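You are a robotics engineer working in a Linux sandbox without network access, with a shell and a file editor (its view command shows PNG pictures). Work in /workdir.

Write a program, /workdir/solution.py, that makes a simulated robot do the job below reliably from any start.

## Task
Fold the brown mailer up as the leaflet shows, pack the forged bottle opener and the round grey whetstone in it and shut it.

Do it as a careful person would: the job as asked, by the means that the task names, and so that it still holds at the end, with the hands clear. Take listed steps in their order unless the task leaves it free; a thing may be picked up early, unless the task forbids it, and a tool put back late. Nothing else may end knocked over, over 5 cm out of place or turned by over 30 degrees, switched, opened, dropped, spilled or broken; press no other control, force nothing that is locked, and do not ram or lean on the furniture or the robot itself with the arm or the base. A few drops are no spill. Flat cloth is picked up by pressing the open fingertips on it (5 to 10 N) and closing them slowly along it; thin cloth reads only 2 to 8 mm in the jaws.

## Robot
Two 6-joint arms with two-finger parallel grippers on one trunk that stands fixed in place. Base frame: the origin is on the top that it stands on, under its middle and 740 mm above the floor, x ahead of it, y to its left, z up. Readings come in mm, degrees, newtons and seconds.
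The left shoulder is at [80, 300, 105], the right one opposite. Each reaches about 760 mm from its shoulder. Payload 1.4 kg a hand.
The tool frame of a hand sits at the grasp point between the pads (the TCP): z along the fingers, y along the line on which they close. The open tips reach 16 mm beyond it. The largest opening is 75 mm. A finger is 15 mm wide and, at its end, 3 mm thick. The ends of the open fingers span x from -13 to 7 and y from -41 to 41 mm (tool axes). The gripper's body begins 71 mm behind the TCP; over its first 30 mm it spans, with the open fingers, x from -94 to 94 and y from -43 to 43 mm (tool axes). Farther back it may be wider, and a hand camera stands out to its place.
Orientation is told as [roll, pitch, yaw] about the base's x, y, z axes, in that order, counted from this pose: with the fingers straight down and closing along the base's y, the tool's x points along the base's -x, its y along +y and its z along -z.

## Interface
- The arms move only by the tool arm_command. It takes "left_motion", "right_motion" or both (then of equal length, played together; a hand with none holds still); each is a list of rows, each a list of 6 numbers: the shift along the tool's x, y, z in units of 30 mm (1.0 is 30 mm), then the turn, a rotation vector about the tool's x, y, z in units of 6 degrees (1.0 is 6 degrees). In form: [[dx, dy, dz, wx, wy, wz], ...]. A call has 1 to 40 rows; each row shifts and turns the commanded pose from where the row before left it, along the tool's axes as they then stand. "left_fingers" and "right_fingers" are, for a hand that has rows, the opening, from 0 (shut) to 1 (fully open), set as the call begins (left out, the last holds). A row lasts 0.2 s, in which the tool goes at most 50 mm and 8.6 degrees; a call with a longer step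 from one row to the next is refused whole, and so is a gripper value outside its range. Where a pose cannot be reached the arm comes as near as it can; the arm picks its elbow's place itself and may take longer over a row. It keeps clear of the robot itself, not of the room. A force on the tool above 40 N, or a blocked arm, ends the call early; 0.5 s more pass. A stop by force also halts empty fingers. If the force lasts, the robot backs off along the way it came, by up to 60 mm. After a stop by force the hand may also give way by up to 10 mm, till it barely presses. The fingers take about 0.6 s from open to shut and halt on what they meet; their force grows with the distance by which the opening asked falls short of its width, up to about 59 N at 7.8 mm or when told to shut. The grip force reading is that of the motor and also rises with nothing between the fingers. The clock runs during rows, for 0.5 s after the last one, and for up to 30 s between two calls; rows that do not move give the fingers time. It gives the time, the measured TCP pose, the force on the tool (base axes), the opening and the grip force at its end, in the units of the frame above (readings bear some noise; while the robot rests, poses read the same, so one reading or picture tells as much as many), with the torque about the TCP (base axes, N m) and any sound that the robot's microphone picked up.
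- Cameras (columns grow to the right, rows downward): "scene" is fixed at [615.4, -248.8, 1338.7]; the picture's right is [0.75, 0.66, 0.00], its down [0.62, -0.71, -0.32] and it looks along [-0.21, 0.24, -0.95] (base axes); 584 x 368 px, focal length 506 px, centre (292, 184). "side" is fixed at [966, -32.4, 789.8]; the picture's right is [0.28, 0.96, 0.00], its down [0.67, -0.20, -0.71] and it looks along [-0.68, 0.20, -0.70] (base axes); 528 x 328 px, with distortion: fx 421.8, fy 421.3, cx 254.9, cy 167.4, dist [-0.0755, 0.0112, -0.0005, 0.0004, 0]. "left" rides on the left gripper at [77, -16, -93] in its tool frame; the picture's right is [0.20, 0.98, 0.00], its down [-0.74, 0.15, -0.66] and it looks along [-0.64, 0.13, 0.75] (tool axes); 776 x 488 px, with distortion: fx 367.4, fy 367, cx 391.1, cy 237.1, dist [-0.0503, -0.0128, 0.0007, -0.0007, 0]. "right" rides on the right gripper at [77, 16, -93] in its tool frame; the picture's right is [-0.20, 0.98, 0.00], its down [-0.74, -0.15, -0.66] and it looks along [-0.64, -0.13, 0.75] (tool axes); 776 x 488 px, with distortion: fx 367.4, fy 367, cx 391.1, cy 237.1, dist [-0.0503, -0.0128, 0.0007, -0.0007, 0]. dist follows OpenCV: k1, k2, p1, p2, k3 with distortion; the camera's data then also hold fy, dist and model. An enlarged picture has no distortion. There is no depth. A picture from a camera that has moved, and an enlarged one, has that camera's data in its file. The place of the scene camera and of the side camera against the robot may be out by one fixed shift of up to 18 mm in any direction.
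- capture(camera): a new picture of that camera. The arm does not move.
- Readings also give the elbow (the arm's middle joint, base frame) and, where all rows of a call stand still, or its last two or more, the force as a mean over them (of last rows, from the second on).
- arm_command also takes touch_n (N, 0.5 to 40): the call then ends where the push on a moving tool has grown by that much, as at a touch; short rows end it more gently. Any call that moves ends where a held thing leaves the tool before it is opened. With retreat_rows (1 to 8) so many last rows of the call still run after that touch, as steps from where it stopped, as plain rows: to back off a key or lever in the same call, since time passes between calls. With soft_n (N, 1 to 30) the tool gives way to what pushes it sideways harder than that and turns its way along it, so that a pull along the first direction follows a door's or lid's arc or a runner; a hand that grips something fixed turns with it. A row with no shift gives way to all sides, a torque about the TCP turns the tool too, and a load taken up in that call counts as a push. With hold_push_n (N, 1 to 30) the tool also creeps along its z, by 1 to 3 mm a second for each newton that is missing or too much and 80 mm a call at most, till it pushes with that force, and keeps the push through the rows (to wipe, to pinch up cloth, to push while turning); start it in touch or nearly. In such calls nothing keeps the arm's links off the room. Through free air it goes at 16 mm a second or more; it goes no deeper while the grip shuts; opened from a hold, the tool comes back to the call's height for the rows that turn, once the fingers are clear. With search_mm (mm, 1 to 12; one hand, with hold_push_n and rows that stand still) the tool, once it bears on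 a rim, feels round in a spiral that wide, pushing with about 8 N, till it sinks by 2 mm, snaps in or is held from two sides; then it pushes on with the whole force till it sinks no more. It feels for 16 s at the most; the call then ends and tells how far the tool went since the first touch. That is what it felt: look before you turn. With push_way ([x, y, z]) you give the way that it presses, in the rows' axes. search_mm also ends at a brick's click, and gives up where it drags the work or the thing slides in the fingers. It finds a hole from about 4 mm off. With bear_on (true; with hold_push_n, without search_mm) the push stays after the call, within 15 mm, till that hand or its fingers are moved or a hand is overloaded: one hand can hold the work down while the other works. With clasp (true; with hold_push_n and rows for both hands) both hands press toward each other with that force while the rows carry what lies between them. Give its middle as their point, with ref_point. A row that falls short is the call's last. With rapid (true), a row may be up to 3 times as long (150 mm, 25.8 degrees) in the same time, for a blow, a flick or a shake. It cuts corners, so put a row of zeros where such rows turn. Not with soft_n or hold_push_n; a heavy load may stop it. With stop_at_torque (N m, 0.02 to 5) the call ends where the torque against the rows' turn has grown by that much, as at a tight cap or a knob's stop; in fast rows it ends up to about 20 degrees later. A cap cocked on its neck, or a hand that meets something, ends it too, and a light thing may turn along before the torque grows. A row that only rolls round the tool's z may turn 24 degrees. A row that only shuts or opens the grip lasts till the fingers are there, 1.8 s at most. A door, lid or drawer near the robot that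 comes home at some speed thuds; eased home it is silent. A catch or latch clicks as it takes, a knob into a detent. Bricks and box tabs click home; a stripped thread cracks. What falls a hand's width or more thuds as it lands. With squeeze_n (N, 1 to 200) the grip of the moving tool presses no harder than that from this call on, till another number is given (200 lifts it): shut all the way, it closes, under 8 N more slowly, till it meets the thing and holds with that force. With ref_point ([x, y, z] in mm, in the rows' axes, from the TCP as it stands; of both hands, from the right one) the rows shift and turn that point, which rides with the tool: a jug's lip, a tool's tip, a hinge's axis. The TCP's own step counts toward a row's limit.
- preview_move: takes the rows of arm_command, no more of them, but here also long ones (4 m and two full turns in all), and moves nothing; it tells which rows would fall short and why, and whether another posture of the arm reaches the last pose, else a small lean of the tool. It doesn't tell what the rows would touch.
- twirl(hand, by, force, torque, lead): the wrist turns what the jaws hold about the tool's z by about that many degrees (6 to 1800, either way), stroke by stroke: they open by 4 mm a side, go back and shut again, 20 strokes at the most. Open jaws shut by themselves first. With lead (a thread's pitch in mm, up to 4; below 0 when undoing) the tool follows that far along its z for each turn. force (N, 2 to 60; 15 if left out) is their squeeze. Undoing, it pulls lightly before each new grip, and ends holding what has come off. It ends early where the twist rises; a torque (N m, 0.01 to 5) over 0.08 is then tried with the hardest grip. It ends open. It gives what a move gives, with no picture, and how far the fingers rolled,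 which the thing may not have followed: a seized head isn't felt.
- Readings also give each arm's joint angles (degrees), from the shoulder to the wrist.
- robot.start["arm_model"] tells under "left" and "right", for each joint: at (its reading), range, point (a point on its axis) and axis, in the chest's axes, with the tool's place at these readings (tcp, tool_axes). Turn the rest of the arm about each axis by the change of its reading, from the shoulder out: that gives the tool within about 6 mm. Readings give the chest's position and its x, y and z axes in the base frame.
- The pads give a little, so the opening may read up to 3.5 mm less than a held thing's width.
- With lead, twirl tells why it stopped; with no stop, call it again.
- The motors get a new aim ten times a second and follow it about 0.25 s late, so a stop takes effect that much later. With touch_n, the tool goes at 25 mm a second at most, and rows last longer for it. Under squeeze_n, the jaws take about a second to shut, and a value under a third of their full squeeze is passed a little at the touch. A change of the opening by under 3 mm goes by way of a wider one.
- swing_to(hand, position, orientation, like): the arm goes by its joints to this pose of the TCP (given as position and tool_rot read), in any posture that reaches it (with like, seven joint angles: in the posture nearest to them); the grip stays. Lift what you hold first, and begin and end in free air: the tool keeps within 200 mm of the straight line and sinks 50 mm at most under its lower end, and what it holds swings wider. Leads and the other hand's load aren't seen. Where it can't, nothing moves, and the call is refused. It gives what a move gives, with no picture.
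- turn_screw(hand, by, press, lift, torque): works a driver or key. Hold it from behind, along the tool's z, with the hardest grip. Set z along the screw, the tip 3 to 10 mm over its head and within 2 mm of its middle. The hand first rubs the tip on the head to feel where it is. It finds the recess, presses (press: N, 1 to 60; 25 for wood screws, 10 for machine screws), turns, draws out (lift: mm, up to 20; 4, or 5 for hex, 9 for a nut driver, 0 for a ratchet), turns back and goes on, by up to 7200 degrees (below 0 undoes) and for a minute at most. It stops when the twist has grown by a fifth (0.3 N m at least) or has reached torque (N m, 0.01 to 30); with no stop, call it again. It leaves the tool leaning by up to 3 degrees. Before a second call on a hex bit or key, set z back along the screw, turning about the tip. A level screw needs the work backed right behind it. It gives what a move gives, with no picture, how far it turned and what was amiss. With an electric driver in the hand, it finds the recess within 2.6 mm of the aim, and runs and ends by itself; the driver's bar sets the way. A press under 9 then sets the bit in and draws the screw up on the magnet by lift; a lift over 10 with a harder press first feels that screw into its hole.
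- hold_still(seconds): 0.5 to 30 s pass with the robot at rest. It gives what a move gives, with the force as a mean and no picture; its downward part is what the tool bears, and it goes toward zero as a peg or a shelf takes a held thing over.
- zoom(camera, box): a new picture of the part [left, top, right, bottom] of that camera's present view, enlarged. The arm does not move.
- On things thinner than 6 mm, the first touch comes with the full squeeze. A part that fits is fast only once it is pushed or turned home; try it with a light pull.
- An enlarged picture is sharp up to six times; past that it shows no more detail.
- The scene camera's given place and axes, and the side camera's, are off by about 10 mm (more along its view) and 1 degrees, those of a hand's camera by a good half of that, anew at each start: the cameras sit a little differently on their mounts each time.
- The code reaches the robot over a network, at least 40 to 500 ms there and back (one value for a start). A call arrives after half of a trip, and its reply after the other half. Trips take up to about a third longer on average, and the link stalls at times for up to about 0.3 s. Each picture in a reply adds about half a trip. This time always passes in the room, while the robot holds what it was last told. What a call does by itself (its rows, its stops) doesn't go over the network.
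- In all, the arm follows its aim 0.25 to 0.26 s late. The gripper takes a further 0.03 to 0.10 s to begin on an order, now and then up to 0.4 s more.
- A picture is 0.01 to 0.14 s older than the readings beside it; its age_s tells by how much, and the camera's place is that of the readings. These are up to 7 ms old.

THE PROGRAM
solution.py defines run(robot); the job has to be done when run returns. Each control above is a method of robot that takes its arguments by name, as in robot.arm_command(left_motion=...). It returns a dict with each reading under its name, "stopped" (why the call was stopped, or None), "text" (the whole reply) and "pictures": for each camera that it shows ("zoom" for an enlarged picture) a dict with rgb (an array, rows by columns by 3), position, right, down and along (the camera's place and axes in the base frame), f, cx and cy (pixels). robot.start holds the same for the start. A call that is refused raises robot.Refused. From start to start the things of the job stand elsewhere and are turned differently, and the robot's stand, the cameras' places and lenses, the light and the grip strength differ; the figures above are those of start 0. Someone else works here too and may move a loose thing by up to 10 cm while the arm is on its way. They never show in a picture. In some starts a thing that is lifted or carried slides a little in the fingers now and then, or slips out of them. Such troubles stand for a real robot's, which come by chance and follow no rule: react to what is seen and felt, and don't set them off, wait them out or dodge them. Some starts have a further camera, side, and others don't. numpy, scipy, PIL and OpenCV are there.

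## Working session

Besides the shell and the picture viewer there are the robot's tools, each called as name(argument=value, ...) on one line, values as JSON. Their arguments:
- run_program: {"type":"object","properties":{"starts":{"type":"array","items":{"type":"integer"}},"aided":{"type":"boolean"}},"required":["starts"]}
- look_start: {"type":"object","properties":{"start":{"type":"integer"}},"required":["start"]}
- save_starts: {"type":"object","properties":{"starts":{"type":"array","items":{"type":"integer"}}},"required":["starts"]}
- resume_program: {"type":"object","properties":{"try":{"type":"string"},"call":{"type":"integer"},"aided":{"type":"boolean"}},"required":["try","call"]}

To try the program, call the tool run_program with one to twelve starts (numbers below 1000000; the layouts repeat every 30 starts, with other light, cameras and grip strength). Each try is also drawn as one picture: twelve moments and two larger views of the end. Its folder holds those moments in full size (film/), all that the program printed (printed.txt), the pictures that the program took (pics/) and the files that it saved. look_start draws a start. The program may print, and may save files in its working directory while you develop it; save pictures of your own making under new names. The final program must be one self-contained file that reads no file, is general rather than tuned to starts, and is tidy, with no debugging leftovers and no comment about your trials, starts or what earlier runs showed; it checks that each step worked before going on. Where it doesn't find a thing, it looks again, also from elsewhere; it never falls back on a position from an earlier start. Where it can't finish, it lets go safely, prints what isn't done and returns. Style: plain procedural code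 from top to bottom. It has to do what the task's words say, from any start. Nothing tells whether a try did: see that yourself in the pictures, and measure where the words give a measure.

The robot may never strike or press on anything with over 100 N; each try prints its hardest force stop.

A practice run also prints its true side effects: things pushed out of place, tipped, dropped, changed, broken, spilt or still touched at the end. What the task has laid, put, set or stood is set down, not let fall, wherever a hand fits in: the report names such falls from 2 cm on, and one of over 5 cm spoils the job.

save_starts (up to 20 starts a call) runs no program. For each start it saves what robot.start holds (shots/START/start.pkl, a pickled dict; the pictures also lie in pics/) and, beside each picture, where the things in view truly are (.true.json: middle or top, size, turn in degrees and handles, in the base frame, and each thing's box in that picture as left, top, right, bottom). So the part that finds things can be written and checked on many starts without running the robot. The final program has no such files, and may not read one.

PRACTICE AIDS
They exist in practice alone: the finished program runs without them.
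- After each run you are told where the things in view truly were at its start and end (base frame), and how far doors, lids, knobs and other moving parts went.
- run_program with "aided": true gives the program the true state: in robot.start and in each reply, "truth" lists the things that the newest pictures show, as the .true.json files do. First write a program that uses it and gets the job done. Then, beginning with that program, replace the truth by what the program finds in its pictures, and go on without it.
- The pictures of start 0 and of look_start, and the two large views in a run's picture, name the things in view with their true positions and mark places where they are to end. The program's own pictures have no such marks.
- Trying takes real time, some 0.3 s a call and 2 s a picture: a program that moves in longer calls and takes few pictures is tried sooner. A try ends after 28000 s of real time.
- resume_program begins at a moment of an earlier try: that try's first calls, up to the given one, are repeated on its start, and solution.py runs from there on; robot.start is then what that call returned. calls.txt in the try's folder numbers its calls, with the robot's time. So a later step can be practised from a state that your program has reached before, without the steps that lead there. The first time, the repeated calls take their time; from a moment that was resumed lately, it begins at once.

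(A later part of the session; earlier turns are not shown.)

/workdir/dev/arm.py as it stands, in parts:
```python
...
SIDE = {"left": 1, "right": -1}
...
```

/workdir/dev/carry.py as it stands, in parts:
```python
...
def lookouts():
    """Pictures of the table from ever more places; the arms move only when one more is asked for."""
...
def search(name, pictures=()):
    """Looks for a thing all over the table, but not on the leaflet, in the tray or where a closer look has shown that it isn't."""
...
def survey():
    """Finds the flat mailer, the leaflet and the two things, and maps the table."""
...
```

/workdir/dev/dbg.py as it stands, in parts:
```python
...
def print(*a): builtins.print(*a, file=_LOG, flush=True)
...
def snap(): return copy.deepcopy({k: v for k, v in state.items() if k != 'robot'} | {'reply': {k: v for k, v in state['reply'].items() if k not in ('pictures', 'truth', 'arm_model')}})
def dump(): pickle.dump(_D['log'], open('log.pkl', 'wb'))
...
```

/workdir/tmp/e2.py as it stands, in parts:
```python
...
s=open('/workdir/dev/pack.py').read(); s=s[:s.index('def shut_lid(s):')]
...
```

```bash
cd /workdir; cat > tmp/p1.py <<'E'
import glob,re,sys
rows=[]
for d in sorted(glob.glob('/workdir/runs/0[4-9]*')):
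    try: T=open(d+'/log.txt').read()
    except: continue
    if 'MARK s1 ' not in T: continue
    st=int(d.split('start')[1]); head=T.split('MARK s3')[0]
    lf=re.search(r'leaflet \[(.*?)\] ([\d.]+)',head)
    th=re.findall(r'search (\w+).*?array\(\[(.*?)\]',head); th={a:b for a,b in th}
    pk=re.findall(r"grasp (\w+).*?\('(\w+)'|park \[(.*?)\] ([-\d.]+)",head)
    f=lambda s:','.join(str(int(float(v))) for v in s.split() if v) if ',' not in s else ','.join(str(int(float(v))) for v in s.split(','))
    rows.append((st%30,d.split('/')[-1][:3],st,'O'+f(th.get('bottle','0')),'S'+f(th.get('whetstone','0')).rsplit(',',1)[0],'L'+(f(lf[1])+'/'+lf[2][:4] if lf else '-'),' '.join((a[0]+b[0]) if a else '->'+f(c)+'/'+str(int(float(e))) for a,b,c,e in pk)))
for r in sorted(rows):
    if int(r[1])>=55: print(*r)
E
python3 tmp/p1.py
```

```text
0 058 0 O72,-116,0 S492,296 L330,430,28/0.79 bl ->590,410,-348/38
0 063 60 O68,-116,355 S504,296 L450,500,32/0.54 bl ->580,430,-306/38
0 070 120 O72,-112,355 S500,296 L330,430,28/0.81 bl ->590,420,-347/36
1 070 121 O268,-108,225 S596,320 L320,500,36/0.88 bl ->470,430,-342/56
2 061 2 O104,-108,115 S600,348 L390,480,28/0.87 bl ->490,410,-165/16
2 065 62 O112,-104,115 S584,340 L390,480,32/0.86 bl bl bl ->490,420,-164/20
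2 074 152 O116,-108,115 S592,336 L510,550,32/0.59 bl ->140,730,-60/43
3 058 3 O224,-68,210 S604,296 L340,560,48/0.94 bl ->560,450,-343/62
3 063 63 O224,-76,210 S616,300 L350,570,48/0.70 bl ->570,450,-343/62
3 070 123 O216,-72,210 S608,292 L340,570,48/0.89 bl ->570,450,-343/61
4 063 64 O152,-440,10 S24,116 L-130,0,80/0.60 wl ->280,400,-194/20
4 068 94 O156,-440,10 S16,112 L-130,0,84/0.71 
5 070 125 O152,-172,65 S592,436 L420,490,32/0.90 bl ->410,350,-131/24
6 068 96 O420,656,20 S60,100 L290,70,216/0.87 wl ->580,300,100/59
7 068 97 O268,460,10 S532,324 L310,430,24/0.75 bl
7 070 97 O116,-168,300 S532,324 L310,430,24/0.75 bl bl ->390,320,-356/32
8 063 68 O168,-116,240 S680,392 L320,440,28/0.90 bl ->550,430,-345/25
8 070 128 O168,-116,240 S676,384 L320,430,32/0.88 bl ->540,430,-344/26
9 058 9 O172,-52,60 S644,388 L320,450,40/0.72 bl ->520,460,-160/30
9 065 69 O176,-60,65 S628,392 L320,440,40/0.67 bl ->510,450,-161/21
9 068 99 O172,-52,60 S628,384 L330,450,44/0.79 bl ->510,460,-160/28
9 070 69 O176,-60,60 S628,392 L320,440,40/0.67 bl bl ->510,450,-161/21
10 063 70 O172,24,290 S660,352 L440,510,28/0.88 bl ->520,410,-346/35
10 070 130 O176,24,290 S656,344 L440,510,32/0.89 bl ->520,410,-346/35
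11 068 101 O128,-36,235 S508,420 L360,520,44/0.83 bl ->610,330,-356/26
12 063 72 O196,-88,15 S620,348 L400,440,28/0.83 bl ->500,380,-349/9
12 070 132 O196,-88,10 S620,352 L400,430,24/0.78 bl ->510,360,-352/16
13 063 73 O148,-232,170 S628,220 L350,490,28/0.86 bl
13 070 133 O160,-192,200 S628,224 L340,490,28/0.81 bl ->530,420,-345/63
14 061 14 O72,-44,45 S652,280 L480,560,64/0.70 br ->180,-40,9/-48 bl ->560,410,-127/52
14 063 74 O68,-44,45 S656,280 L470,550,56/0.75 br ->180,-40,9/-48 bl ->530,370,-351/57
14 068 104 O72,-40,45 S652,288 L480,560,64/0.81 br ->180,-40,9/-58 bl ->570,420,-346/47
15 065 75 O184,-32,120 S596,440 L350,510,48/0.90 bl ->610,310,-179/20
15 074 165 O184,-36,120 S588,448 L350,510,48/0.89 bl ->610,310,-179/20
16 058 16 O184,-184,255 S84,476 L-100,300,76/0.92 bl ->220,560,-301/80
16 061 16 O184,-184,255 S84,476 L-100,300,76/0.92 bl bl bl ->220,560,-301/80
16 063 76 O184,-184,255 S96,464 L-90,280,76/0.85 bl ->220,560,-301/75
16 070 136 O196,-196,260 S92,468 L-80,290,76/0.88 br ->250,-340,208/-2 br br ->250,-340,208/-2
16 074 166 O192,-192,255 S92,464 L-90,290,76/0.88 bl ->220,560,-301/74
17 065 77 O232,-296,245 S192,440 L-230,160,260/0.66 
17 068 107 O240,-296,245 S196,444 L-110,260,80/0.82 
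18 058 18 O208,-392,0 S144,168 L-120,-10,84/0.77 wr ->210,-550,171/56
18 061 18 O208,-392,0 S144,168 L-120,-10,84/0.77 wr ->210,-550,171/56
18 063 78 O220,-352,0 S144,160 L-130,-10,84/0.74 wl ->310,320,-286/23
18 070 138 O224,-404,0 S148,160 L-130,0,84/0.68 wl ->310,380,-274/31
19 065 79 O216,-136,0 S712,388 L370,550,44/0.90 bl ->490,360,-352/93
19 074 169 O212,-128,0 S708,380 L380,550,40/0.70 bl ->500,360,-352/85
20 065 80 O28,-152,90 S472,348 L290,490,48/0.79 bl ->490,510,-154/62
20 074 140 O20,-148,90 S488,348 L250,610,192/0.56 bl
21 061 21 O52,-564,275 S164,128 L-220,200,260/0.67 wr ->210,-550,224/80
21 065 81 O52,-560,275 S168,124 L-120,50,80/0.80 wr wr wr wr wr wr wr wr wr wr wr wr wr wr wr wr ->220,-550,253/90
21 074 141 O52,-584,280 S164,132 L-130,40,80/0.75 wr ->210,-550,224/49
22 058 22 O188,-120,250 S496,380 L330,470,28/0.77 bl ->590,470,-342/20
22 065 82 O188,-108,250 S496,376 L230,650,212/0.70 bl ->580,490,-339/26
22 068 112 O192,-100,250 S500,376 L450,530,28/0.62 bl ->590,470,-342/20
23 065 83 O156,-16,120 S684,332 L430,560,48/0.93 bl ->530,370,-171/71
24 061 24 O160,-108,140 S580,276 L380,580,44/0.89 bl ->470,400,-166/86
24 063 84 O164,-112,140 S580,272 L370,580,44/0.91 bl ->470,400,-166/90
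24 074 144 O164,-100,140 S584,272 L390,590,48/0.86 bl ->460,410,-164/88
25 068 115 O-4,-160,240 S480,-660 L520,-300,312/0.92 
26 058 26 O216,-424,245 S204,332 L-140,60,88/0.76 
26 065 86 O220,-424,245 S200,360 L-120,50,84/0.66 
26 074 146 O224,-416,245 S200,356 L-120,40,84/0.73 
27 061 27 O208,-108,155 S48,504 L-150,330,92/0.91 bl ->210,550,-121/70
27 065 87 O208,-104,155 S60,492 L-130,330,92/0.68 bl ->210,550,-121/72
27 074 147 O208,-108,155 S60,484 L-130,320,92/0.90 br ->350,-340,172/50
28 061 28 O264,-300,65 S236,292 L-90,50,84/0.78 
28 065 88 O264,-292,65 S236,292 L-80,60,84/0.71 
28 074 148 O264,-300,65 S236,288 L-90,50,80/0.71 
29 068 119 O244,-116,85 S624,392 L300,460,36/0.75 bl ->440,390,-166/52
```

```bash
cd /workdir; ls runs/074_start147/pics | head -12 | tr '\n' ' '; head -18 runs/074_start147/calls.txt | cut -c1-90; cat runs/074_start147/pics/$(ls runs/074_start147/pics | grep json | head -1) | tr -d ' \n' | cut -c1-500; echo; cat dev/clear.py | head -8; sed -n 1,60p dev/job.py
```

```text
000_left.json 000_left.png 000_right.json 000_right.png 000_scene.json 000_scene.png 000_side.json 000_side.png 001_scene.json 001_scene.png 002_side.json 002_side.png 1 0.1 s capture
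2 0.3 s capture
3 2.8 s arm_command
4 3.8 s arm_command
5 7.8 s arm_command
6 7.9 s capture
7 8.1 s capture
8 9.9 s arm_command
9 13.5 s arm_command
10 16.7 s arm_command
11 16.8 s capture
12 17.1 s capture
13 18.9 s arm_command
14 22.1 s arm_command
15 22.2 s capture
16 22.4 s capture
17 25.1 s arm_command
18 25.4 s preview_move
{"position":[320.5,279.9,214.4],"right":[-0.2048,0.9788,-0.0046],"down":[0.7419,0.1583,0.6516],"along":[0.6384,0.13,-0.7586],"f":367.4,"cx":391.1,"cy":237.1,"fy":367.0,"dist":[-0.0503,-0.0128,0.0007,-0.0007,0],"model":"radial","age_s":0.048}

"""clearance between the hand and the panels"""
exec(''.join(open(f'/workdir/dev/{p}.py').read() for p in('model','fit','arm','see','job')))
np.set_printoptions(precision=1,suppress=True,linewidth=220)
state['folds']={}; state['belief']=np.r_[BENCH,np.zeros(12)]
def _box(x0,x1,y0,y1,z0,z1,d=5):
    g=np.stack(np.meshgrid(*[np.linspace(a,b,max(int((b-a)/d)+1,2)) for a,b in((x0,x1),(y0,y1),(z0,z1))]),-1).reshape(-1,3)
    return g[np.any(np.isclose(g,[x0,y0,z0])|np.isclose(g,[x1,y1,z1]),1)]
_C={}


# The mailer's place (x, y, yaw) while it is flat and once its walls are up, and where its middle stays while it is turned.
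BENCH, STAND = np.array([230.0, 4, -90]), np.array([252.0, 4, -90])
TURNING_SPOT, MIDDLE = np.array([236.0, 4]), np.array([0, 40.0, 0])
ALOFT = [0, -5, 62, 70, 90, 0]
HAND = {1: "right", -1: "left"}
TAG = {1: "+", -1: "-"}
X, Y = np.array([1.0, 0, 0]), np.array([0, 1.0, 0])


def to_box(point):
    centre, frame = box_frame()
    return frame.T @ (np.array(point, float) - centre)


def hand_goal(hand):
    """Where the fingertips were last sent, in the box's frame."""
    place, axes = forward(hand, state["goal"][hand] + offsets(hand))
    return to_box(place + axes @ TIP)


def wrapped(degrees):
    return (degrees + 180) % 360 - 180


def leaning(toward, tilt, camera):
    """Tool axes with the hand leaning that way from upright, and its camera on the given side."""
    return spin(np.cross(UP, toward), tilt) @ pointing(-UP, camera)


def posed(s, out, back, camera):
    """Tool axes of the hand on side s, leaning outward and toward the lid; its camera is outward (0) or in front (90)."""
    lean = np.array([s * out, back, 1e-9])
    return leaning(lean * [1, 1, 0] + 1e-9 * X, np.hypot(out, back), spin(UP, -s * camera) @ X * s)


def facing(hand, place, tilt=12, roll=60):
    """Tool axes at a place for a hand that leans toward its own shoulder, its camera rolled aside."""
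    back = unit((to_box([60, 300 * SIDE[hand], 0]) - place) * [1, 1, 0])
    return leaning(back, tilt, spin(UP, roll * SIDE[hand]) @ back)


def both(waypoints, step=20, turn=6, **options):
    """Moves several hands at once along straight lines."""
    play({hand: trace(hand, way, step, turn) for hand, way in waypoints.items()}, **options)


def grip(hand, opening, squeeze=200, rest=2):
    play({hand: []}, {hand: opening}, rest, squeeze_n=squeeze)


def lift(*hands, by=40):
    """Takes the strain out of the arms where they stand, then lifts the hands."""
    ways = {}
    for hand in hands:
        place, axes = hand_pose(hand)
        ways[hand] = [pose(place, axes, push=(0, 0, -4))] if state["extra"][hand].any() else []
        ways[hand] += [pose(place + 4 * UP, axes), pose(place + by * UP, axes)]
    both(ways, step=12)
```

```bash
cd /workdir; cat dev/e30.py dev/build.py; sed -n 60,150p dev/job.py; df -h /workdir | tail -1
```

```text
FROM,TO=None,99
def trial():
    for i in range(state.get('step',0) if FROM is None else FROM,min(TO,len(STEPS))):
        ok=attempt(*STEPS[i][1:])
        if not ok: print('Not done:',STEPS[i][0]); return
        state['step']=i+1; say('DONE '+STEPS[i][0]); print('    ',things_true(),state['things']); mark('s%d'%(i+1))
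"""build.py EXPERIMENT [RUN:CALL|RUN:MARK ...]: assembles a development solution.py"""
import sys,base64,zlib,os,pickle,glob,re
parts=['model','fit','arm','see']+[p for p in('find','job','fold','carry','pack','main') if os.path.exists(f'/workdir/dev/{p}.py')]+['dbg',sys.argv[1]]
s=''.join(open(f'/workdir/dev/{p}.py').read() for p in parts); B=[]
for a in sys.argv[2:]:
    r,c=a.split(':')
    for d in sorted(glob.glob(f'/workdir/runs/{int(r):03d}_*' if r.isdigit() else '/workdir/runs/'+r)):
        m=[c] if c.isdigit() else re.findall(r'MARK %s (\d+)'%c,open(d+'/log.txt').read())
        if not m: continue
        L=[l for l in pickle.load(open(d+'/log.pkl','rb')) if l[0]<=int(m[-1])]; T={}
        for l in L:
            for t in l[2].get('truth') or []: T[t['name'].replace('brown mailer ','')]=dict(t,n=l[0])
        R=L[-1][3]['reply']; print(os.path.basename(d),'call',L[-1][0],L[-1][1])
        B.append((list(map(float,[*R['left_elbow'],*R['right_elbow'],*R['left_position'],*R['right_position']])),base64.b64encode(zlib.compress(pickle.dumps((L[-1][0],L[-1][3],T)))).decode()))
s+='\nBLOB=%r\n'%B
s+='''
def run(robot):
    try:
        if BLOB:
            R=robot.start; k=np.r_[R['left_elbow'],R['right_elbow'],R['left_position'],R['right_position']] if 'left_elbow' in R else 0
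            restore(robot,min(BLOB,key=lambda b:np.abs(np.array(b[0])-k).sum())[1])
        else: begin(robot); _note(robot.start)
        trial()
    except Exception:
        import traceback; print(traceback.format_exc()[-700:])
    dump()
'''
open('/workdir/solution.py','w').write(s)
    both(ways, step=12)


def bear_down(spots, force):
    """Sets fingertips on the card: {hand: (place, axes)}."""
    both({hand: [pose(place + 12 * UP, axes)] for hand, (place, axes) in spots.items()})
    both({hand: [pose(place - UP, axes), pose(place - UP, axes, push=-force * UP)] for hand, (place, axes) in spots.items()}, step=5)


def rise():
    """Takes both hands straight up, above all that stands on the table, and ahead of their shoulders."""
    ways = {}
    for hand in SIDE:
        place, axes = hand_pose(hand)
        back = facing(hand, place, 0, 0)[:, 0]
        stations = [(z, spin(np.cross(UP, back), tilt) @ axes) for z, tilt in ((140, 8), (220, 24), (320, 44))]
        ways[hand] = [pose([*place[:2], z], leaned) for z, leaned in stations if place[2] < 200]
    both(ways, step=30)
    swing({hand: [ALOFT] for hand in SIDE})


def on_card(point, margin=14):
    ring = point[:2] + margin * np.array([(np.cos(a), np.sin(a)) for a in np.arange(12) * np.pi / 6] + [(0, 0)])
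    return np.any([inside(name, ring, 0.1) for name in NAMES], 0).all()


def slide(grips, goal):
    """Slides the flat mailer toward (x, y, yaw) under one fingertip or two: {hand: point of the card}."""
    force, creep = 8.0, 1.2
    bear_down({hand: (p, facing(hand, p)) for hand, p in grips.items()}, force)
    middle, angle = np.mean(list(grips.values()), 0), wrapped(goal[2] - state["belief"][2])
    shift = to_box([*goal[:2], 0] + spin(UP, goal[2]) @ middle) - middle
    count = int(max(np.linalg.norm(shift) / 14, abs(angle) / 4)) + 2
    ways = {}
    for hand, p in grips.items():
        path = [middle + t * shift + spin(UP, t * angle) @ (p - middle) - UP for t in np.linspace(0, creep, count + 1)]
        ways[hand] = [pose(b, facing(hand, b), push=force * (0.5 * unit(b - a + 1e-6) - UP)) for a, b in zip(path, path[1:])]
    both(ways, step=50, turn=30)
    lift(*grips)
    state["belief"][:3] = goal
    find_flat(grips)


def find_flat(hands):
    """Finds the flat mailer again near where it was thought to be, under these hands."""
    expected = state["belief"][:3].copy()
    for camera in ["scene", *hands]:
        found, _ = find_mailer(picture(camera), expected, 130, expected[2] + np.arange(-40, 41, 2))
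        if found is not None:
            state["belief"][:3] = found
            doubt(12, 3)
            if any(look(hand, reaches=WIDE, share=0.55) for hand in hands):
                if camera == "scene":
                    state["shift"][camera][:2] += state["belief"][:2] - found[:2]
                return
    raise Stuck("the mailer is not where it was expected")


def hover(grips):
    """Brings hands over points of the flat card, looks, and shuts the fingers."""
    known = {hand: hand in state["calibrated"] for hand in grips}
    travel({hand: [pose(p + 45 * UP, facing(hand, p))] for hand, p in grips.items()}, {hand: 0 if known[hand] else 75 for hand in grips})
    state["calibrated"] |= {hand for hand in grips if not known[hand] and find_mount(hand)}
    if not any([look(hand, reaches=WIDE, share=0.55) for hand in grips]):
        find_flat(grips)
    if not all(known.values()):
        play({hand: [] for hand in grips}, {hand: 0 for hand in grips}, 2)


def spot_for(yaw):
    """The mailer's place when its middle is on the turning spot."""
    return np.r_[TURNING_SPOT - (spin(UP, yaw) @ MIDDLE)[:2], yaw]


def elbow_room(hand, point):
    """How freely a hand works at a point: neither too near the robot nor too far from it."""
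    reach = np.linalg.norm(to_box([60, 300 * SIDE[hand], 0]) - point)
    return min(reach - 200, 520 - reach, np.linalg.norm(to_box([10, 0, 0]) - point) - 160, 60)


def good_spots(hand):
    """Points of the flat card at which a hand works freely, the best first. While its camera is unknown,
    its open fingertips should be seen against the card there."""
    def merit(point):
        axes = facing(hand, point)
        eye = point + 45 * UP + axes @ ([77, -16 * SIDE[hand], -93] - TIP)
        sights = [point + 45 * UP + side * 39 * axes[:, 1] - eye for side in (-1, 1)]
        backed = hand in state["calibrated"] or all(on_card(eye - sight * eye[2] / sight[2], 20) for sight in sights)
        return elbow_room(hand, point) - np.linalg.norm(point - MIDDLE) / 4 + 45 * backed

    points = [np.array([x, y, CARD]) for x in (-75, 0, 75) for y in (-85, -20, 40, 90, 160)]
/dev/vda        252G   18G   64G  23% /
```

```bash
cd /workdir; cat > dev/e38.py <<'E'
def trial():
    P={}
    _pic=picture
    def keep(camera):
        p=_pic(camera); P.setdefault(camera,[]).append({k:(v.copy() if hasattr(v,'copy') else v) for k,v in p.items()}); return p
    globals()['picture']=keep
    try: survey()
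    except Stuck as t: print('stuck',t)
    S=snap(); globals()['picture']=_pic
    start={h:robot0.start['pictures'][h] for h in SIDE}
    it=lookouts(); L=[p for p in it]
    pickle.dump({'P':P,'L':L,'S':S,'truth':_D['truth'],'start':start},open('survey.pkl','wb'))
_begin=begin
def begin(robot):
    globals()['robot0']=robot; _begin(robot)
E
python3 dev/build.py e38
```

```text
(no output)
```

run_program(starts=[140,147,152,60,77,21,82,112,136,64,86,74], aided=true)

```text
start 140: the program ran to its end; ended at 98 s after 51 calls; force stops 0; side effects: none; picture: runs/075_start140/film.png
truly, at the start (base frame, mm): brown mailer middle [213.0, 68.0, 2.0], turned 165.0 degrees; forged bottle opener middle [20.0, -147.0, 9.0], turned 89.0 degrees; brown mailer inside top [212.0, 64.0, 3.0], turned 165.0 degrees; round grey whetstone middle [482.0, 346.0, 9.0], turned -72.0 degrees; brown mailer left front ear middle [347.0, 116.0, 2.0], turned to -0.0 degrees (shut 90.0, open 0.0); brown mailer left lid wing middle [276.0, -117.0, 2.0], turned to 0.0 degrees (shut 90.0, open 0.0); brown mailer front wall middle [233.0, 147.0, 2.0], turned to -0.0 degrees (shut 90.0, open 0.0); brown mailer left outer wall middle [336.0, 35.0, 2.0], turned to -0.0 degrees (shut 90.0, open 0.0); brown mailer left wall top middle [368.0, 27.0, 2.0], turned to 0.0 degrees (shut 90.0, open 0.0); brown mailer left back ear middle [306.0, -40.0, 2.0], turned to 0.0 degrees (shut 90.0, open 0.0); leaflet middle [238.0, 552.0, 133.0], turned 47.0 degrees; brown mailer left inner wall middle [399.0, 19.0, 2.0], turned to 0.0 degrees (shut 90.0, open 0.0); brown mailer tuck flap middle [152.0, -164.0, 2.0], turned to -0.0 degrees (shut 90.0, open 0.0); brown mailer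 right front ear middle [119.0, 175.0, 2.0], turned to -0.0 degrees (shut 90.0, open 0.0); brown mailer lid middle [172.0, -90.0, 2.0], turned to -0.0 degrees (shut 90.0, open 0.0); brown mailer back wall middle [192.0, -12.0, 2.0], turned to -0.0 degrees (shut 90.0, open 0.0)
truly, at the end (base frame, mm): brown mailer middle [213.0, 68.0, 2.0], turned 165.0 degrees; forged bottle opener middle [20.0, -147.0, 9.0], turned 89.0 degrees; brown mailer inside top [212.0, 64.0, 3.0], turned 165.0 degrees; round grey whetstone middle [482.0, 346.0, 9.0], turned -72.0 degrees; leaflet middle [238.0, 552.0, 133.0], turned 47.0 degrees; brown mailer left front ear middle [347.0, 116.0, 2.0], turned to -0.0 degrees (shut 90.0, open 0.0); brown mailer left lid wing middle [276.0, -117.0, 2.0], turned to 0.0 degrees (shut 90.0, open 0.0); brown mailer front wall middle [233.0, 147.0, 2.0], turned to -0.0 degrees (shut 90.0, open 0.0)
truly, parts that move: brown mailer left front ear turns from 90 (shut) to 0 (open) degrees: -0 at the start, -0 to -0 on the way, -0 at the end; brown mailer left lid wing turns from 90 (shut) to 0 (open) degrees: 0 at the start, 0 to 0 on the way, 0 at the end; brown mailer front wall turns from 90 (shut) to 0 (open) degrees: -0 at the start, -0 to -0 on the way, -0 at the end; brown mailer left outer wall turns from 90 (shut) to 0 (open) degrees: -0 at the start, -0 to -0 on the way, -0 at the end; brown mailer left wall top turns from 90 (shut) to 0 (open) degrees: 0 at the start, 0 to 0 on the way, 0 at the end; brown mailer left back ear turns from 90 (shut) to 0 (open) degrees: 0 at the start, 0 to 0 on the way, 0 at the end; brown mailer left inner wall turns from 90 (shut) to 0 (open) degrees: 0 at the start, 0 to 0 on the way, 0 at the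 end; brown mailer tuck flap turns from 90 (shut) to 0 (open) degrees: -0 at the start, -0 to -0 on the way, -0 at the end

start 147: the program ran to its end; ended at 99 s after 51 calls; force stops 0; side effects: none; picture: runs/075_start147/film.png
truly, at the start (base frame, mm): brown mailer middle [214.0, 145.0, 2.0], turned 97.0 degrees; forged bottle opener middle [207.0, -113.0, 9.0], turned 154.0 degrees; brown mailer inside top [210.0, 145.0, 3.0], turned 97.0 degrees; round grey whetstone middle [52.0, 494.0, 9.0], turned 24.0 degrees; brown mailer right front ear middle [279.0, 272.0, 2.0], turned to -0.0 degrees (shut 90.0, open 0.0); brown mailer front wall middle [295.0, 156.0, 2.0], turned to -0.0 degrees (shut 90.0, open 0.0); brown mailer right outer wall middle [198.0, 272.0, 2.0], turned to -0.0 degrees (shut 90.0, open 0.0); brown mailer right wall top middle [193.0, 305.0, 2.0], turned to 0.0 degrees (shut 90.0, open 0.0); brown mailer right inner wall middle [189.0, 337.0, 2.0], turned to 0.0 degrees (shut 90.0, open 0.0); brown mailer left front ear middle [309.0, 39.0, 2.0], turned to -0.0 degrees (shut 90.0, open 0.0); brown mailer right back ear middle [119.0, 252.0, 2.0], turned to 0.0 degrees (shut 90.0, open 0.0); brown mailer left inner wall middle [238.0, -46.0, 2.0], turned to 0.0 degrees (shut 90.0, open 0.0); brown mailer back wall middle [132.0, 135.0, 2.0], turned to -0.0 degrees (shut 90.0, open 0.0); brown mailer left outer wall middle [230.0, 18.0, 2.0], turned to -0.0 degrees (shut 90.0, open 0.0); brown mailer left wall top middle [234.0, -14.0, 2.0], turned to 0.0 degrees (shut 90.0, open 0.0); brown mailer right lid wing middle [38.0, 232.0, 2.0], turned to 0.0 degrees (shut 90.0, open 0.0)
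truly, at the end (base frame, mm): brown mailer middle [214.0, 145.0, 2.0], turned 97.0 degrees; forged bottle opener middle [207.0, -113.0, 9.0], turned 154.0 degrees; brown mailer inside top [210.0, 145.0, 3.0], turned 97.0 degrees; round grey whetstone middle [52.0, 494.0, 9.0], turned 24.0 degrees; brown mailer right front ear middle [279.0, 272.0, 2.0], turned to -0.0 degrees (shut 90.0, open 0.0); brown mailer front wall middle [295.0, 156.0, 2.0], turned to -0.0 degrees (shut 90.0, open 0.0); brown mailer right outer wall middle [198.0, 272.0, 2.0], turned to -0.0 degrees (shut 90.0, open 0.0); brown mailer right wall top middle [193.0, 305.0, 2.0], turned to 0.0 degrees (shut 90.0, open 0.0); brown mailer right inner wall middle [189.0, 337.0, 2.0], turned to 0.0 degrees (shut 90.0, open 0.0)
truly, parts that move: brown mailer right front ear turns from 90 (shut) to 0 (open) degrees: -0 at the start, -0 to -0 on the way, -0 at the end; brown mailer front wall turns from 90 (shut) to 0 (open) degrees: -0 at the start, -0 to -0 on the way, -0 at the end; brown mailer right outer wall turns from 90 (shut) to 0 (open) degrees: -0 at the start, -0 to -0 on the way, -0 at the end; brown mailer right wall top turns from 90 (shut) to 0 (open) degrees: 0 at the start, 0 to 0 on the way, 0 at the end; brown mailer right inner wall turns from 90 (shut) to 0 (open) degrees: 0 at the start, 0 to 0 on the way, 0 at the end; brown mailer left front ear turns from 90 (shut) to 0 (open) degrees: -0 at the start, -0 to -0 on the way, -0 at the end; brown mailer right back ear turns from 90 (shut) to 0 (open) degrees: 0 at the start, 0 to 0 on the way, 0 at the end; brown mailer left inner wall turns from 90 (shut) to 0 (open) degrees: 0 at the start, 0 to 0 on the way, 0 at the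 end

start 152: the program ran to its end; ended at 112 s after 51 calls; force stops 0; side effects: none; picture: runs/075_start152/film.png
truly, at the start (base frame, mm): brown mailer middle [375.0, 115.0, 2.0], turned 79.0 degrees; forged bottle opener middle [114.0, -110.0, 9.0], turned 117.0 degrees; brown mailer inside top [371.0, 116.0, 3.0], turned 79.0 degrees; round grey whetstone middle [602.0, 342.0, 9.0], turned -89.0 degrees; brown mailer right inner wall middle [412.0, 305.0, 2.0], turned to 0.0 degrees (shut 90.0, open 0.0); brown mailer right wall top middle [406.0, 273.0, 2.0], turned to 0.0 degrees (shut 90.0, open 0.0); brown mailer right outer wall middle [399.0, 241.0, 2.0], turned to -0.0 degrees (shut 90.0, open 0.0); brown mailer right back ear middle [318.0, 247.0, 2.0], turned to 0.0 degrees (shut 90.0, open 0.0); brown mailer right front ear middle [477.0, 216.0, 2.0], turned to -0.0 degrees (shut 90.0, open 0.0); brown mailer right lid wing middle [236.0, 253.0, 2.0], turned to 0.0 degrees (shut 90.0, open 0.0); brown mailer back wall middle [294.0, 131.0, 2.0], turned to -0.0 degrees (shut 90.0, open 0.0); brown mailer front wall middle [455.0, 100.0, 2.0], turned to -0.0 degrees (shut 90.0, open 0.0); brown mailer left inner wall middle [338.0, -74.0, 2.0], turned to 0.0 degrees (shut 90.0, open 0.0); brown mailer lid middle [215.0, 146.0, 2.0], turned to -0.0 degrees (shut 90.0, open 0.0); leaflet middle [359.0, 562.0, 133.0], turned 32.0 degrees; brown mailer left wall top middle [344.0, -42.0, 2.0], turned to 0.0 degrees (shut 90.0, open 0.0)
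truly, at the end (base frame, mm): brown mailer middle [375.0, 115.0, 2.0], turned 79.0 degrees; forged bottle opener middle [114.0, -110.0, 9.0], turned 117.0 degrees; brown mailer inside top [371.0, 116.0, 3.0], turned 79.0 degrees; round grey whetstone middle [602.0, 342.0, 9.0], turned -89.0 degrees; brown mailer right inner wall middle [412.0, 305.0, 2.0], turned to 0.0 degrees (shut 90.0, open 0.0); brown mailer right wall top middle [406.0, 273.0, 2.0], turned to 0.0 degrees (shut 90.0, open 0.0); brown mailer right outer wall middle [399.0, 241.0, 2.0], turned to -0.0 degrees (shut 90.0, open 0.0); brown mailer right back ear middle [318.0, 247.0, 2.0], turned to 0.0 degrees (shut 90.0, open 0.0); brown mailer right front ear middle [477.0, 216.0, 2.0], turned to -0.0 degrees (shut 90.0, open 0.0); leaflet middle [359.0, 562.0, 133.0], turned 32.0 degrees; brown mailer right lid wing middle [236.0, 253.0, 2.0], turned to 0.0 degrees (shut 90.0, open 0.0); brown mailer back wall middle [294.0, 131.0, 2.0], turned to -0.0 degrees (shut 90.0, open 0.0); brown mailer front wall middle [455.0, 100.0, 2.0], turned to -0.0 degrees (shut 90.0, open 0.0); brown mailer lid middle [215.0, 146.0, 2.0], turned to -0.0 degrees (shut 90.0, open 0.0); brown mailer left inner wall middle [338.0, -74.0, 2.0], turned to 0.0 degrees (shut 90.0, open 0.0)
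truly, parts that move: brown mailer right inner wall turns from 90 (shut) to 0 (open) degrees: 0 at the start, 0 to 0 on the way, 0 at the end; brown mailer right wall top turns from 90 (shut) to 0 (open) degrees: 0 at the start, 0 to 0 on the way, 0 at the end; brown mailer right outer wall turns from 90 (shut) to 0 (open) degrees: -0 at the start, -0 to -0 on the way, -0 at the end; brown mailer right back ear turns from 90 (shut) to 0 (open) degrees: 0 at the start, 0 to 0 on the way, 0 at the end; brown mailer right front ear turns from 90 (shut) to 0 (open) degrees: -0 at the start, -0 to -0 on the way, -0 at the end; brown mailer right lid wing turns from 90 (shut) to 0 (open) degrees: 0 at the start, 0 to 0 on the way, 0 at the end; brown mailer back wall turns from 90 (shut) to 0 (open) degrees: -0 at the start, -0 to -0 on the way, -0 at the end; brown mailer front wall turns from 90 (shut) to 0 (open) degrees: -0 at the start, -0 to -0 on the way, -0 at the end

start 60: the program ran to its end; ended at 102 s after 51 calls; force stops 0; side effects: none; picture: runs/075_start60/film.png
truly, at the start (base frame, mm): brown mailer middle [356.0, 37.0, 2.0], turned 20.0 degrees; forged bottle opener middle [63.0, -116.0, 9.0], turned -3.0 degrees; brown mailer inside top [355.0, 40.0, 3.0], turned 20.0 degrees; round grey whetstone middle [494.0, 295.0, 9.0], turned 43.0 degrees; brown mailer right lid wing middle [402.0, 227.0, 2.0], turned to 0.0 degrees (shut 90.0, open 0.0); brown mailer tuck flap middle [274.0, 261.0, 2.0], turned to -0.0 degrees (shut 90.0, open 0.0); brown mailer lid middle [300.0, 189.0, 2.0], turned to -0.0 degrees (shut 90.0, open 0.0); brown mailer right back ear middle [439.0, 153.0, 2.0], turned to 0.0 degrees (shut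 90.0, open 0.0); brown mailer back wall middle [328.0, 114.0, 2.0], turned to -0.0 degrees (shut 90.0, open 0.0); leaflet middle [288.0, 508.0, 133.0], turned 28.0 degrees; brown mailer right outer wall middle [476.0, 81.0, 2.0], turned to -0.0 degrees (shut 90.0, open 0.0); brown mailer right wall top middle [507.0, 92.0, 2.0], turned to 0.0 degrees (shut 90.0, open 0.0); brown mailer right inner wall middle [538.0, 103.0, 2.0], turned to 0.0 degrees (shut 90.0, open 0.0); brown mailer left lid wing middle [198.0, 152.0, 2.0], turned to 0.0 degrees (shut 90.0, open 0.0); brown mailer left front ear middle [274.0, -80.0, 2.0], turned to -0.0 degrees (shut 90.0, open 0.0); brown mailer front wall middle [385.0, -40.0, 2.0], turned to -0.0 degrees (shut 90.0, open 0.0)
truly, at the end (base frame, mm): brown mailer middle [356.0, 37.0, 2.0], turned 20.0 degrees; forged bottle opener middle [63.0, -116.0, 9.0], turned -3.0 degrees; brown mailer inside top [355.0, 40.0, 3.0], turned 20.0 degrees; round grey whetstone middle [494.0, 295.0, 9.0], turned 43.0 degrees; leaflet middle [288.0, 508.0, 133.0], turned 28.0 degrees; brown mailer right lid wing middle [402.0, 227.0, 2.0], turned to 0.0 degrees (shut 90.0, open 0.0); brown mailer tuck flap middle [274.0, 261.0, 2.0], turned to -0.0 degrees (shut 90.0, open 0.0); brown mailer lid middle [300.0, 189.0, 2.0], turned to -0.0 degrees (shut 90.0, open 0.0); brown mailer right back ear middle [439.0, 153.0, 2.0], turned to 0.0 degrees (shut 90.0, open 0.0); brown mailer back wall middle [328.0, 114.0, 2.0], turned to -0.0 degrees (shut 90.0, open 0.0); brown mailer right outer wall middle [476.0, 81.0, 2.0], turned to -0.0 degrees (shut 90.0, open 0.0); brown mailer right wall top middle [507.0, 92.0, 2.0], turned to 0.0 degrees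 (shut 90.0, open 0.0); brown mailer right inner wall middle [538.0, 103.0, 2.0], turned to 0.0 degrees (shut 90.0, open 0.0); brown mailer left lid wing middle [198.0, 152.0, 2.0], turned to 0.0 degrees (shut 90.0, open 0.0)
truly, parts that move: brown mailer right lid wing turns from 90 (shut) to 0 (open) degrees: 0 at the start, 0 to 0 on the way, 0 at the end; brown mailer tuck flap turns from 90 (shut) to 0 (open) degrees: -0 at the start, -0 to -0 on the way, -0 at the end; brown mailer lid turns from 90 (shut) to 0 (open) degrees: -0 at the start, -0 to -0 on the way, -0 at the end; brown mailer right back ear turns from 90 (shut) to 0 (open) degrees: 0 at the start, 0 to 0 on the way, 0 at the end; brown mailer back wall turns from 90 (shut) to 0 (open) degrees: -0 at the start, -0 to -0 on the way, -0 at the end; brown mailer right outer wall turns from 90 (shut) to 0 (open) degrees: -0 at the start, -0 to -0 on the way, -0 at the end; brown mailer right wall top turns from 90 (shut) to 0 (open) degrees: 0 at the start, 0 to 0 on the way, 0 at the end; brown mailer right inner wall turns from 90 (shut) to 0 (open) degrees: 0 at the start, 0 to 0 on the way, 0 at the end

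start 77: the program ran to its end; ended at 101 s after 51 calls; force stops 0; side effects: none; picture: runs/075_start77/film.png
truly, at the start (base frame, mm): brown mailer middle [186.0, 3.0, 2.0], turned 74.0 degrees; forged bottle opener middle [228.0, -311.0, 9.0], turned -116.0 degrees; brown mailer inside top [182.0, 5.0, 3.0], turned 74.0 degrees; round grey whetstone middle [188.0, 446.0, 9.0], turned -30.0 degrees; brown mailer left front ear middle [230.0, -132.0, 2.0], turned to -0.0 degrees (shut 90.0, open 0.0); brown mailer left inner wall middle [132.0, -182.0, 2.0], turned to 0.0 degrees (shut 90.0, open 0.0); brown mailer left wall top middle [141.0, -151.0, 2.0], turned to 0.0 degrees (shut 90.0, open 0.0); brown mailer left outer wall middle [150.0, -120.0, 2.0], turned to -0.0 degrees (shut 90.0, open 0.0); brown mailer front wall middle [264.0, -19.0, 2.0], turned to -0.0 degrees (shut 90.0, open 0.0); brown mailer right inner wall middle [240.0, 189.0, 2.0], turned to 0.0 degrees (shut 90.0, open 0.0); brown mailer left back ear middle [76.0, -87.0, 2.0], turned to 0.0 degrees (shut 90.0, open 0.0); brown mailer right wall top middle [231.0, 158.0, 2.0], turned to 0.0 degrees (shut 90.0, open 0.0); brown mailer right front ear middle [296.0, 94.0, 2.0], turned to -0.0 degrees (shut 90.0, open 0.0); brown mailer right lid wing middle [60.0, 153.0, 2.0], turned to 0.0 degrees (shut 90.0, open 0.0); brown mailer right back ear middle [141.0, 139.0, 2.0], turned to 0.0 degrees (shut 90.0, open 0.0); brown mailer right outer wall middle [222.0, 126.0, 2.0], turned to -0.0 degrees (shut 90.0, open 0.0)
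truly, at the end (base frame, mm): brown mailer middle [186.0, 3.0, 2.0], turned 74.0 degrees; forged bottle opener middle [228.0, -311.0, 9.0], turned -116.0 degrees; brown mailer inside top [182.0, 5.0, 3.0], turned 74.0 degrees; round grey whetstone middle [188.0, 446.0, 9.0], turned -30.0 degrees; brown mailer right inner wall middle [240.0, 189.0, 2.0], turned to 0.0 degrees (shut 90.0, open 0.0); brown mailer left front ear middle [230.0, -132.0, 2.0], turned to -0.0 degrees (shut 90.0, open 0.0); brown mailer right wall top middle [231.0, 158.0, 2.0], turned to 0.0 degrees (shut 90.0, open 0.0); brown mailer right front ear middle [296.0, 94.0, 2.0], turned to -0.0 degrees (shut 90.0, open 0.0)
truly, parts that move: brown mailer left front ear turns from 90 (shut) to 0 (open) degrees: -0 at the start, -0 to -0 on the way, -0 at the end; brown mailer left inner wall turns from 90 (shut) to 0 (open) degrees: 0 at the start, 0 to 0 on the way, 0 at the end; brown mailer left wall top turns from 90 (shut) to 0 (open) degrees: 0 at the start, 0 to 0 on the way, 0 at the end; brown mailer left outer wall turns from 90 (shut) to 0 (open) degrees: -0 at the start, -0 to -0 on the way, -0 at the end; brown mailer front wall turns from 90 (shut) to 0 (open) degrees: -0 at the start, -0 to -0 on the way, -0 at the end; brown mailer right inner wall turns from 90 (shut) to 0 (open) degrees: 0 at the start, 0 to 0 on the way, 0 at the end; brown mailer left back ear turns from 90 (shut) to 0 (open) degrees: 0 at the start, 0 to 0 on the way, 0 at the end; brown mailer right wall top turns from 90 (shut) to 0 (open) degrees: 0 at the start, 0 to 0 on the way, 0 at the end

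start 21: the program ran to its end; ended at 105 s after 51 calls; force stops 0; side effects: none; picture: runs/075_start21/film.png
truly, at the start (base frame, mm): brown mailer middle [210.0, -157.0, 2.0], turned 102.0 degrees; forged bottle opener middle [47.0, -572.0, 9.0], turned -84.0 degrees; brown mailer inside top [206.0, -158.0, 3.0], turned 102.0 degrees; round grey whetstone middle [169.0, 132.0, 9.0], turned -23.0 degrees; brown mailer left front ear middle [313.0, -256.0, 2.0], turned to -0.0 degrees (shut 90.0, open 0.0); brown mailer left wall top middle [242.0, -314.0, 2.0], turned to 0.0 degrees (shut 90.0, open 0.0); brown mailer left inner wall middle [249.0, -346.0, 2.0], turned to 0.0 degrees (shut 90.0, open 0.0); brown mailer left outer wall middle [236.0, -282.0, 2.0], turned to -0.0 degrees (shut 90.0, open 0.0); brown mailer front wall middle [290.0, -140.0, 2.0], turned to -0.0 degrees (shut 90.0, open 0.0); brown mailer left back ear middle [155.0, -289.0, 2.0], turned to 0.0 degrees (shut 90.0, open 0.0); brown mailer back wall middle [129.0, -174.0, 2.0], turned to -0.0 degrees (shut 90.0, open 0.0); brown mailer right front ear middle [265.0, -25.0, 2.0], turned to -0.0 degrees (shut 90.0, open 0.0); brown mailer left lid wing middle [72.0, -296.0, 2.0], turned to 0.0 degrees (shut 90.0, open 0.0); brown mailer right outer wall middle [184.0, -32.0, 2.0], turned to -0.0 degrees (shut 90.0, open 0.0); brown mailer right inner wall middle [170.0, 32.0, 2.0], turned to 0.0 degrees (shut 90.0, open 0.0); brown mailer lid middle [51.0, -190.0, 2.0], turned to -0.0 degrees (shut 90.0, open 0.0)
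truly, at the end (base frame, mm): brown mailer middle [210.0, -157.0, 2.0], turned 102.0 degrees; forged bottle opener middle [47.0, -572.0, 9.0], turned -84.0 degrees; brown mailer inside top [206.0, -158.0, 3.0], turned 102.0 degrees; round grey whetstone middle [169.0, 132.0, 9.0], turned -23.0 degrees; brown mailer left front ear middle [313.0, -256.0, 2.0], turned to -0.0 degrees (shut 90.0, open 0.0); brown mailer left inner wall middle [249.0, -346.0, 2.0], turned to 0.0 degrees (shut 90.0, open 0.0); brown mailer left wall top middle [242.0, -314.0, 2.0], turned to 0.0 degrees (shut 90.0, open 0.0); brown mailer left outer wall middle [236.0, -282.0, 2.0], turned to -0.0 degrees (shut 90.0, open 0.0); brown mailer front wall middle [290.0, -140.0, 2.0], turned to -0.0 degrees (shut 90.0, open 0.0); brown mailer left back ear middle [155.0, -289.0, 2.0], turned to 0.0 degrees (shut 90.0, open 0.0)
truly, parts that move: brown mailer left front ear turns from 90 (shut) to 0 (open) degrees: -0 at the start, -0 to -0 on the way, -0 at the end; brown mailer left wall top turns from 90 (shut) to 0 (open) degrees: 0 at the start, 0 to 0 on the way, 0 at the end; brown mailer left inner wall turns from 90 (shut) to 0 (open) degrees: 0 at the start, 0 to 0 on the way, 0 at the end; brown mailer left outer wall turns from 90 (shut) to 0 (open) degrees: -0 at the start, -0 to -0 on the way, -0 at the end; brown mailer front wall turns from 90 (shut) to 0 (open) degrees: -0 at the start, -0 to -0 on the way, -0 at the end; brown mailer left back ear turns from 90 (shut) to 0 (open) degrees: 0 at the start, 0 to 0 on the way, 0 at the end; brown mailer back wall turns from 90 (shut) to 0 (open) degrees: -0 at the start, -0 to -0 on the way, -0 at the end; brown mailer right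 front ear turns from 90 (shut) to 0 (open) degrees: -0 at the start, -0 to -0 on the way, -0 at the end

start 82: the program ran to its end; ended at 94 s after 51 calls; force stops 0; side effects: none; picture: runs/075_start82/film.png
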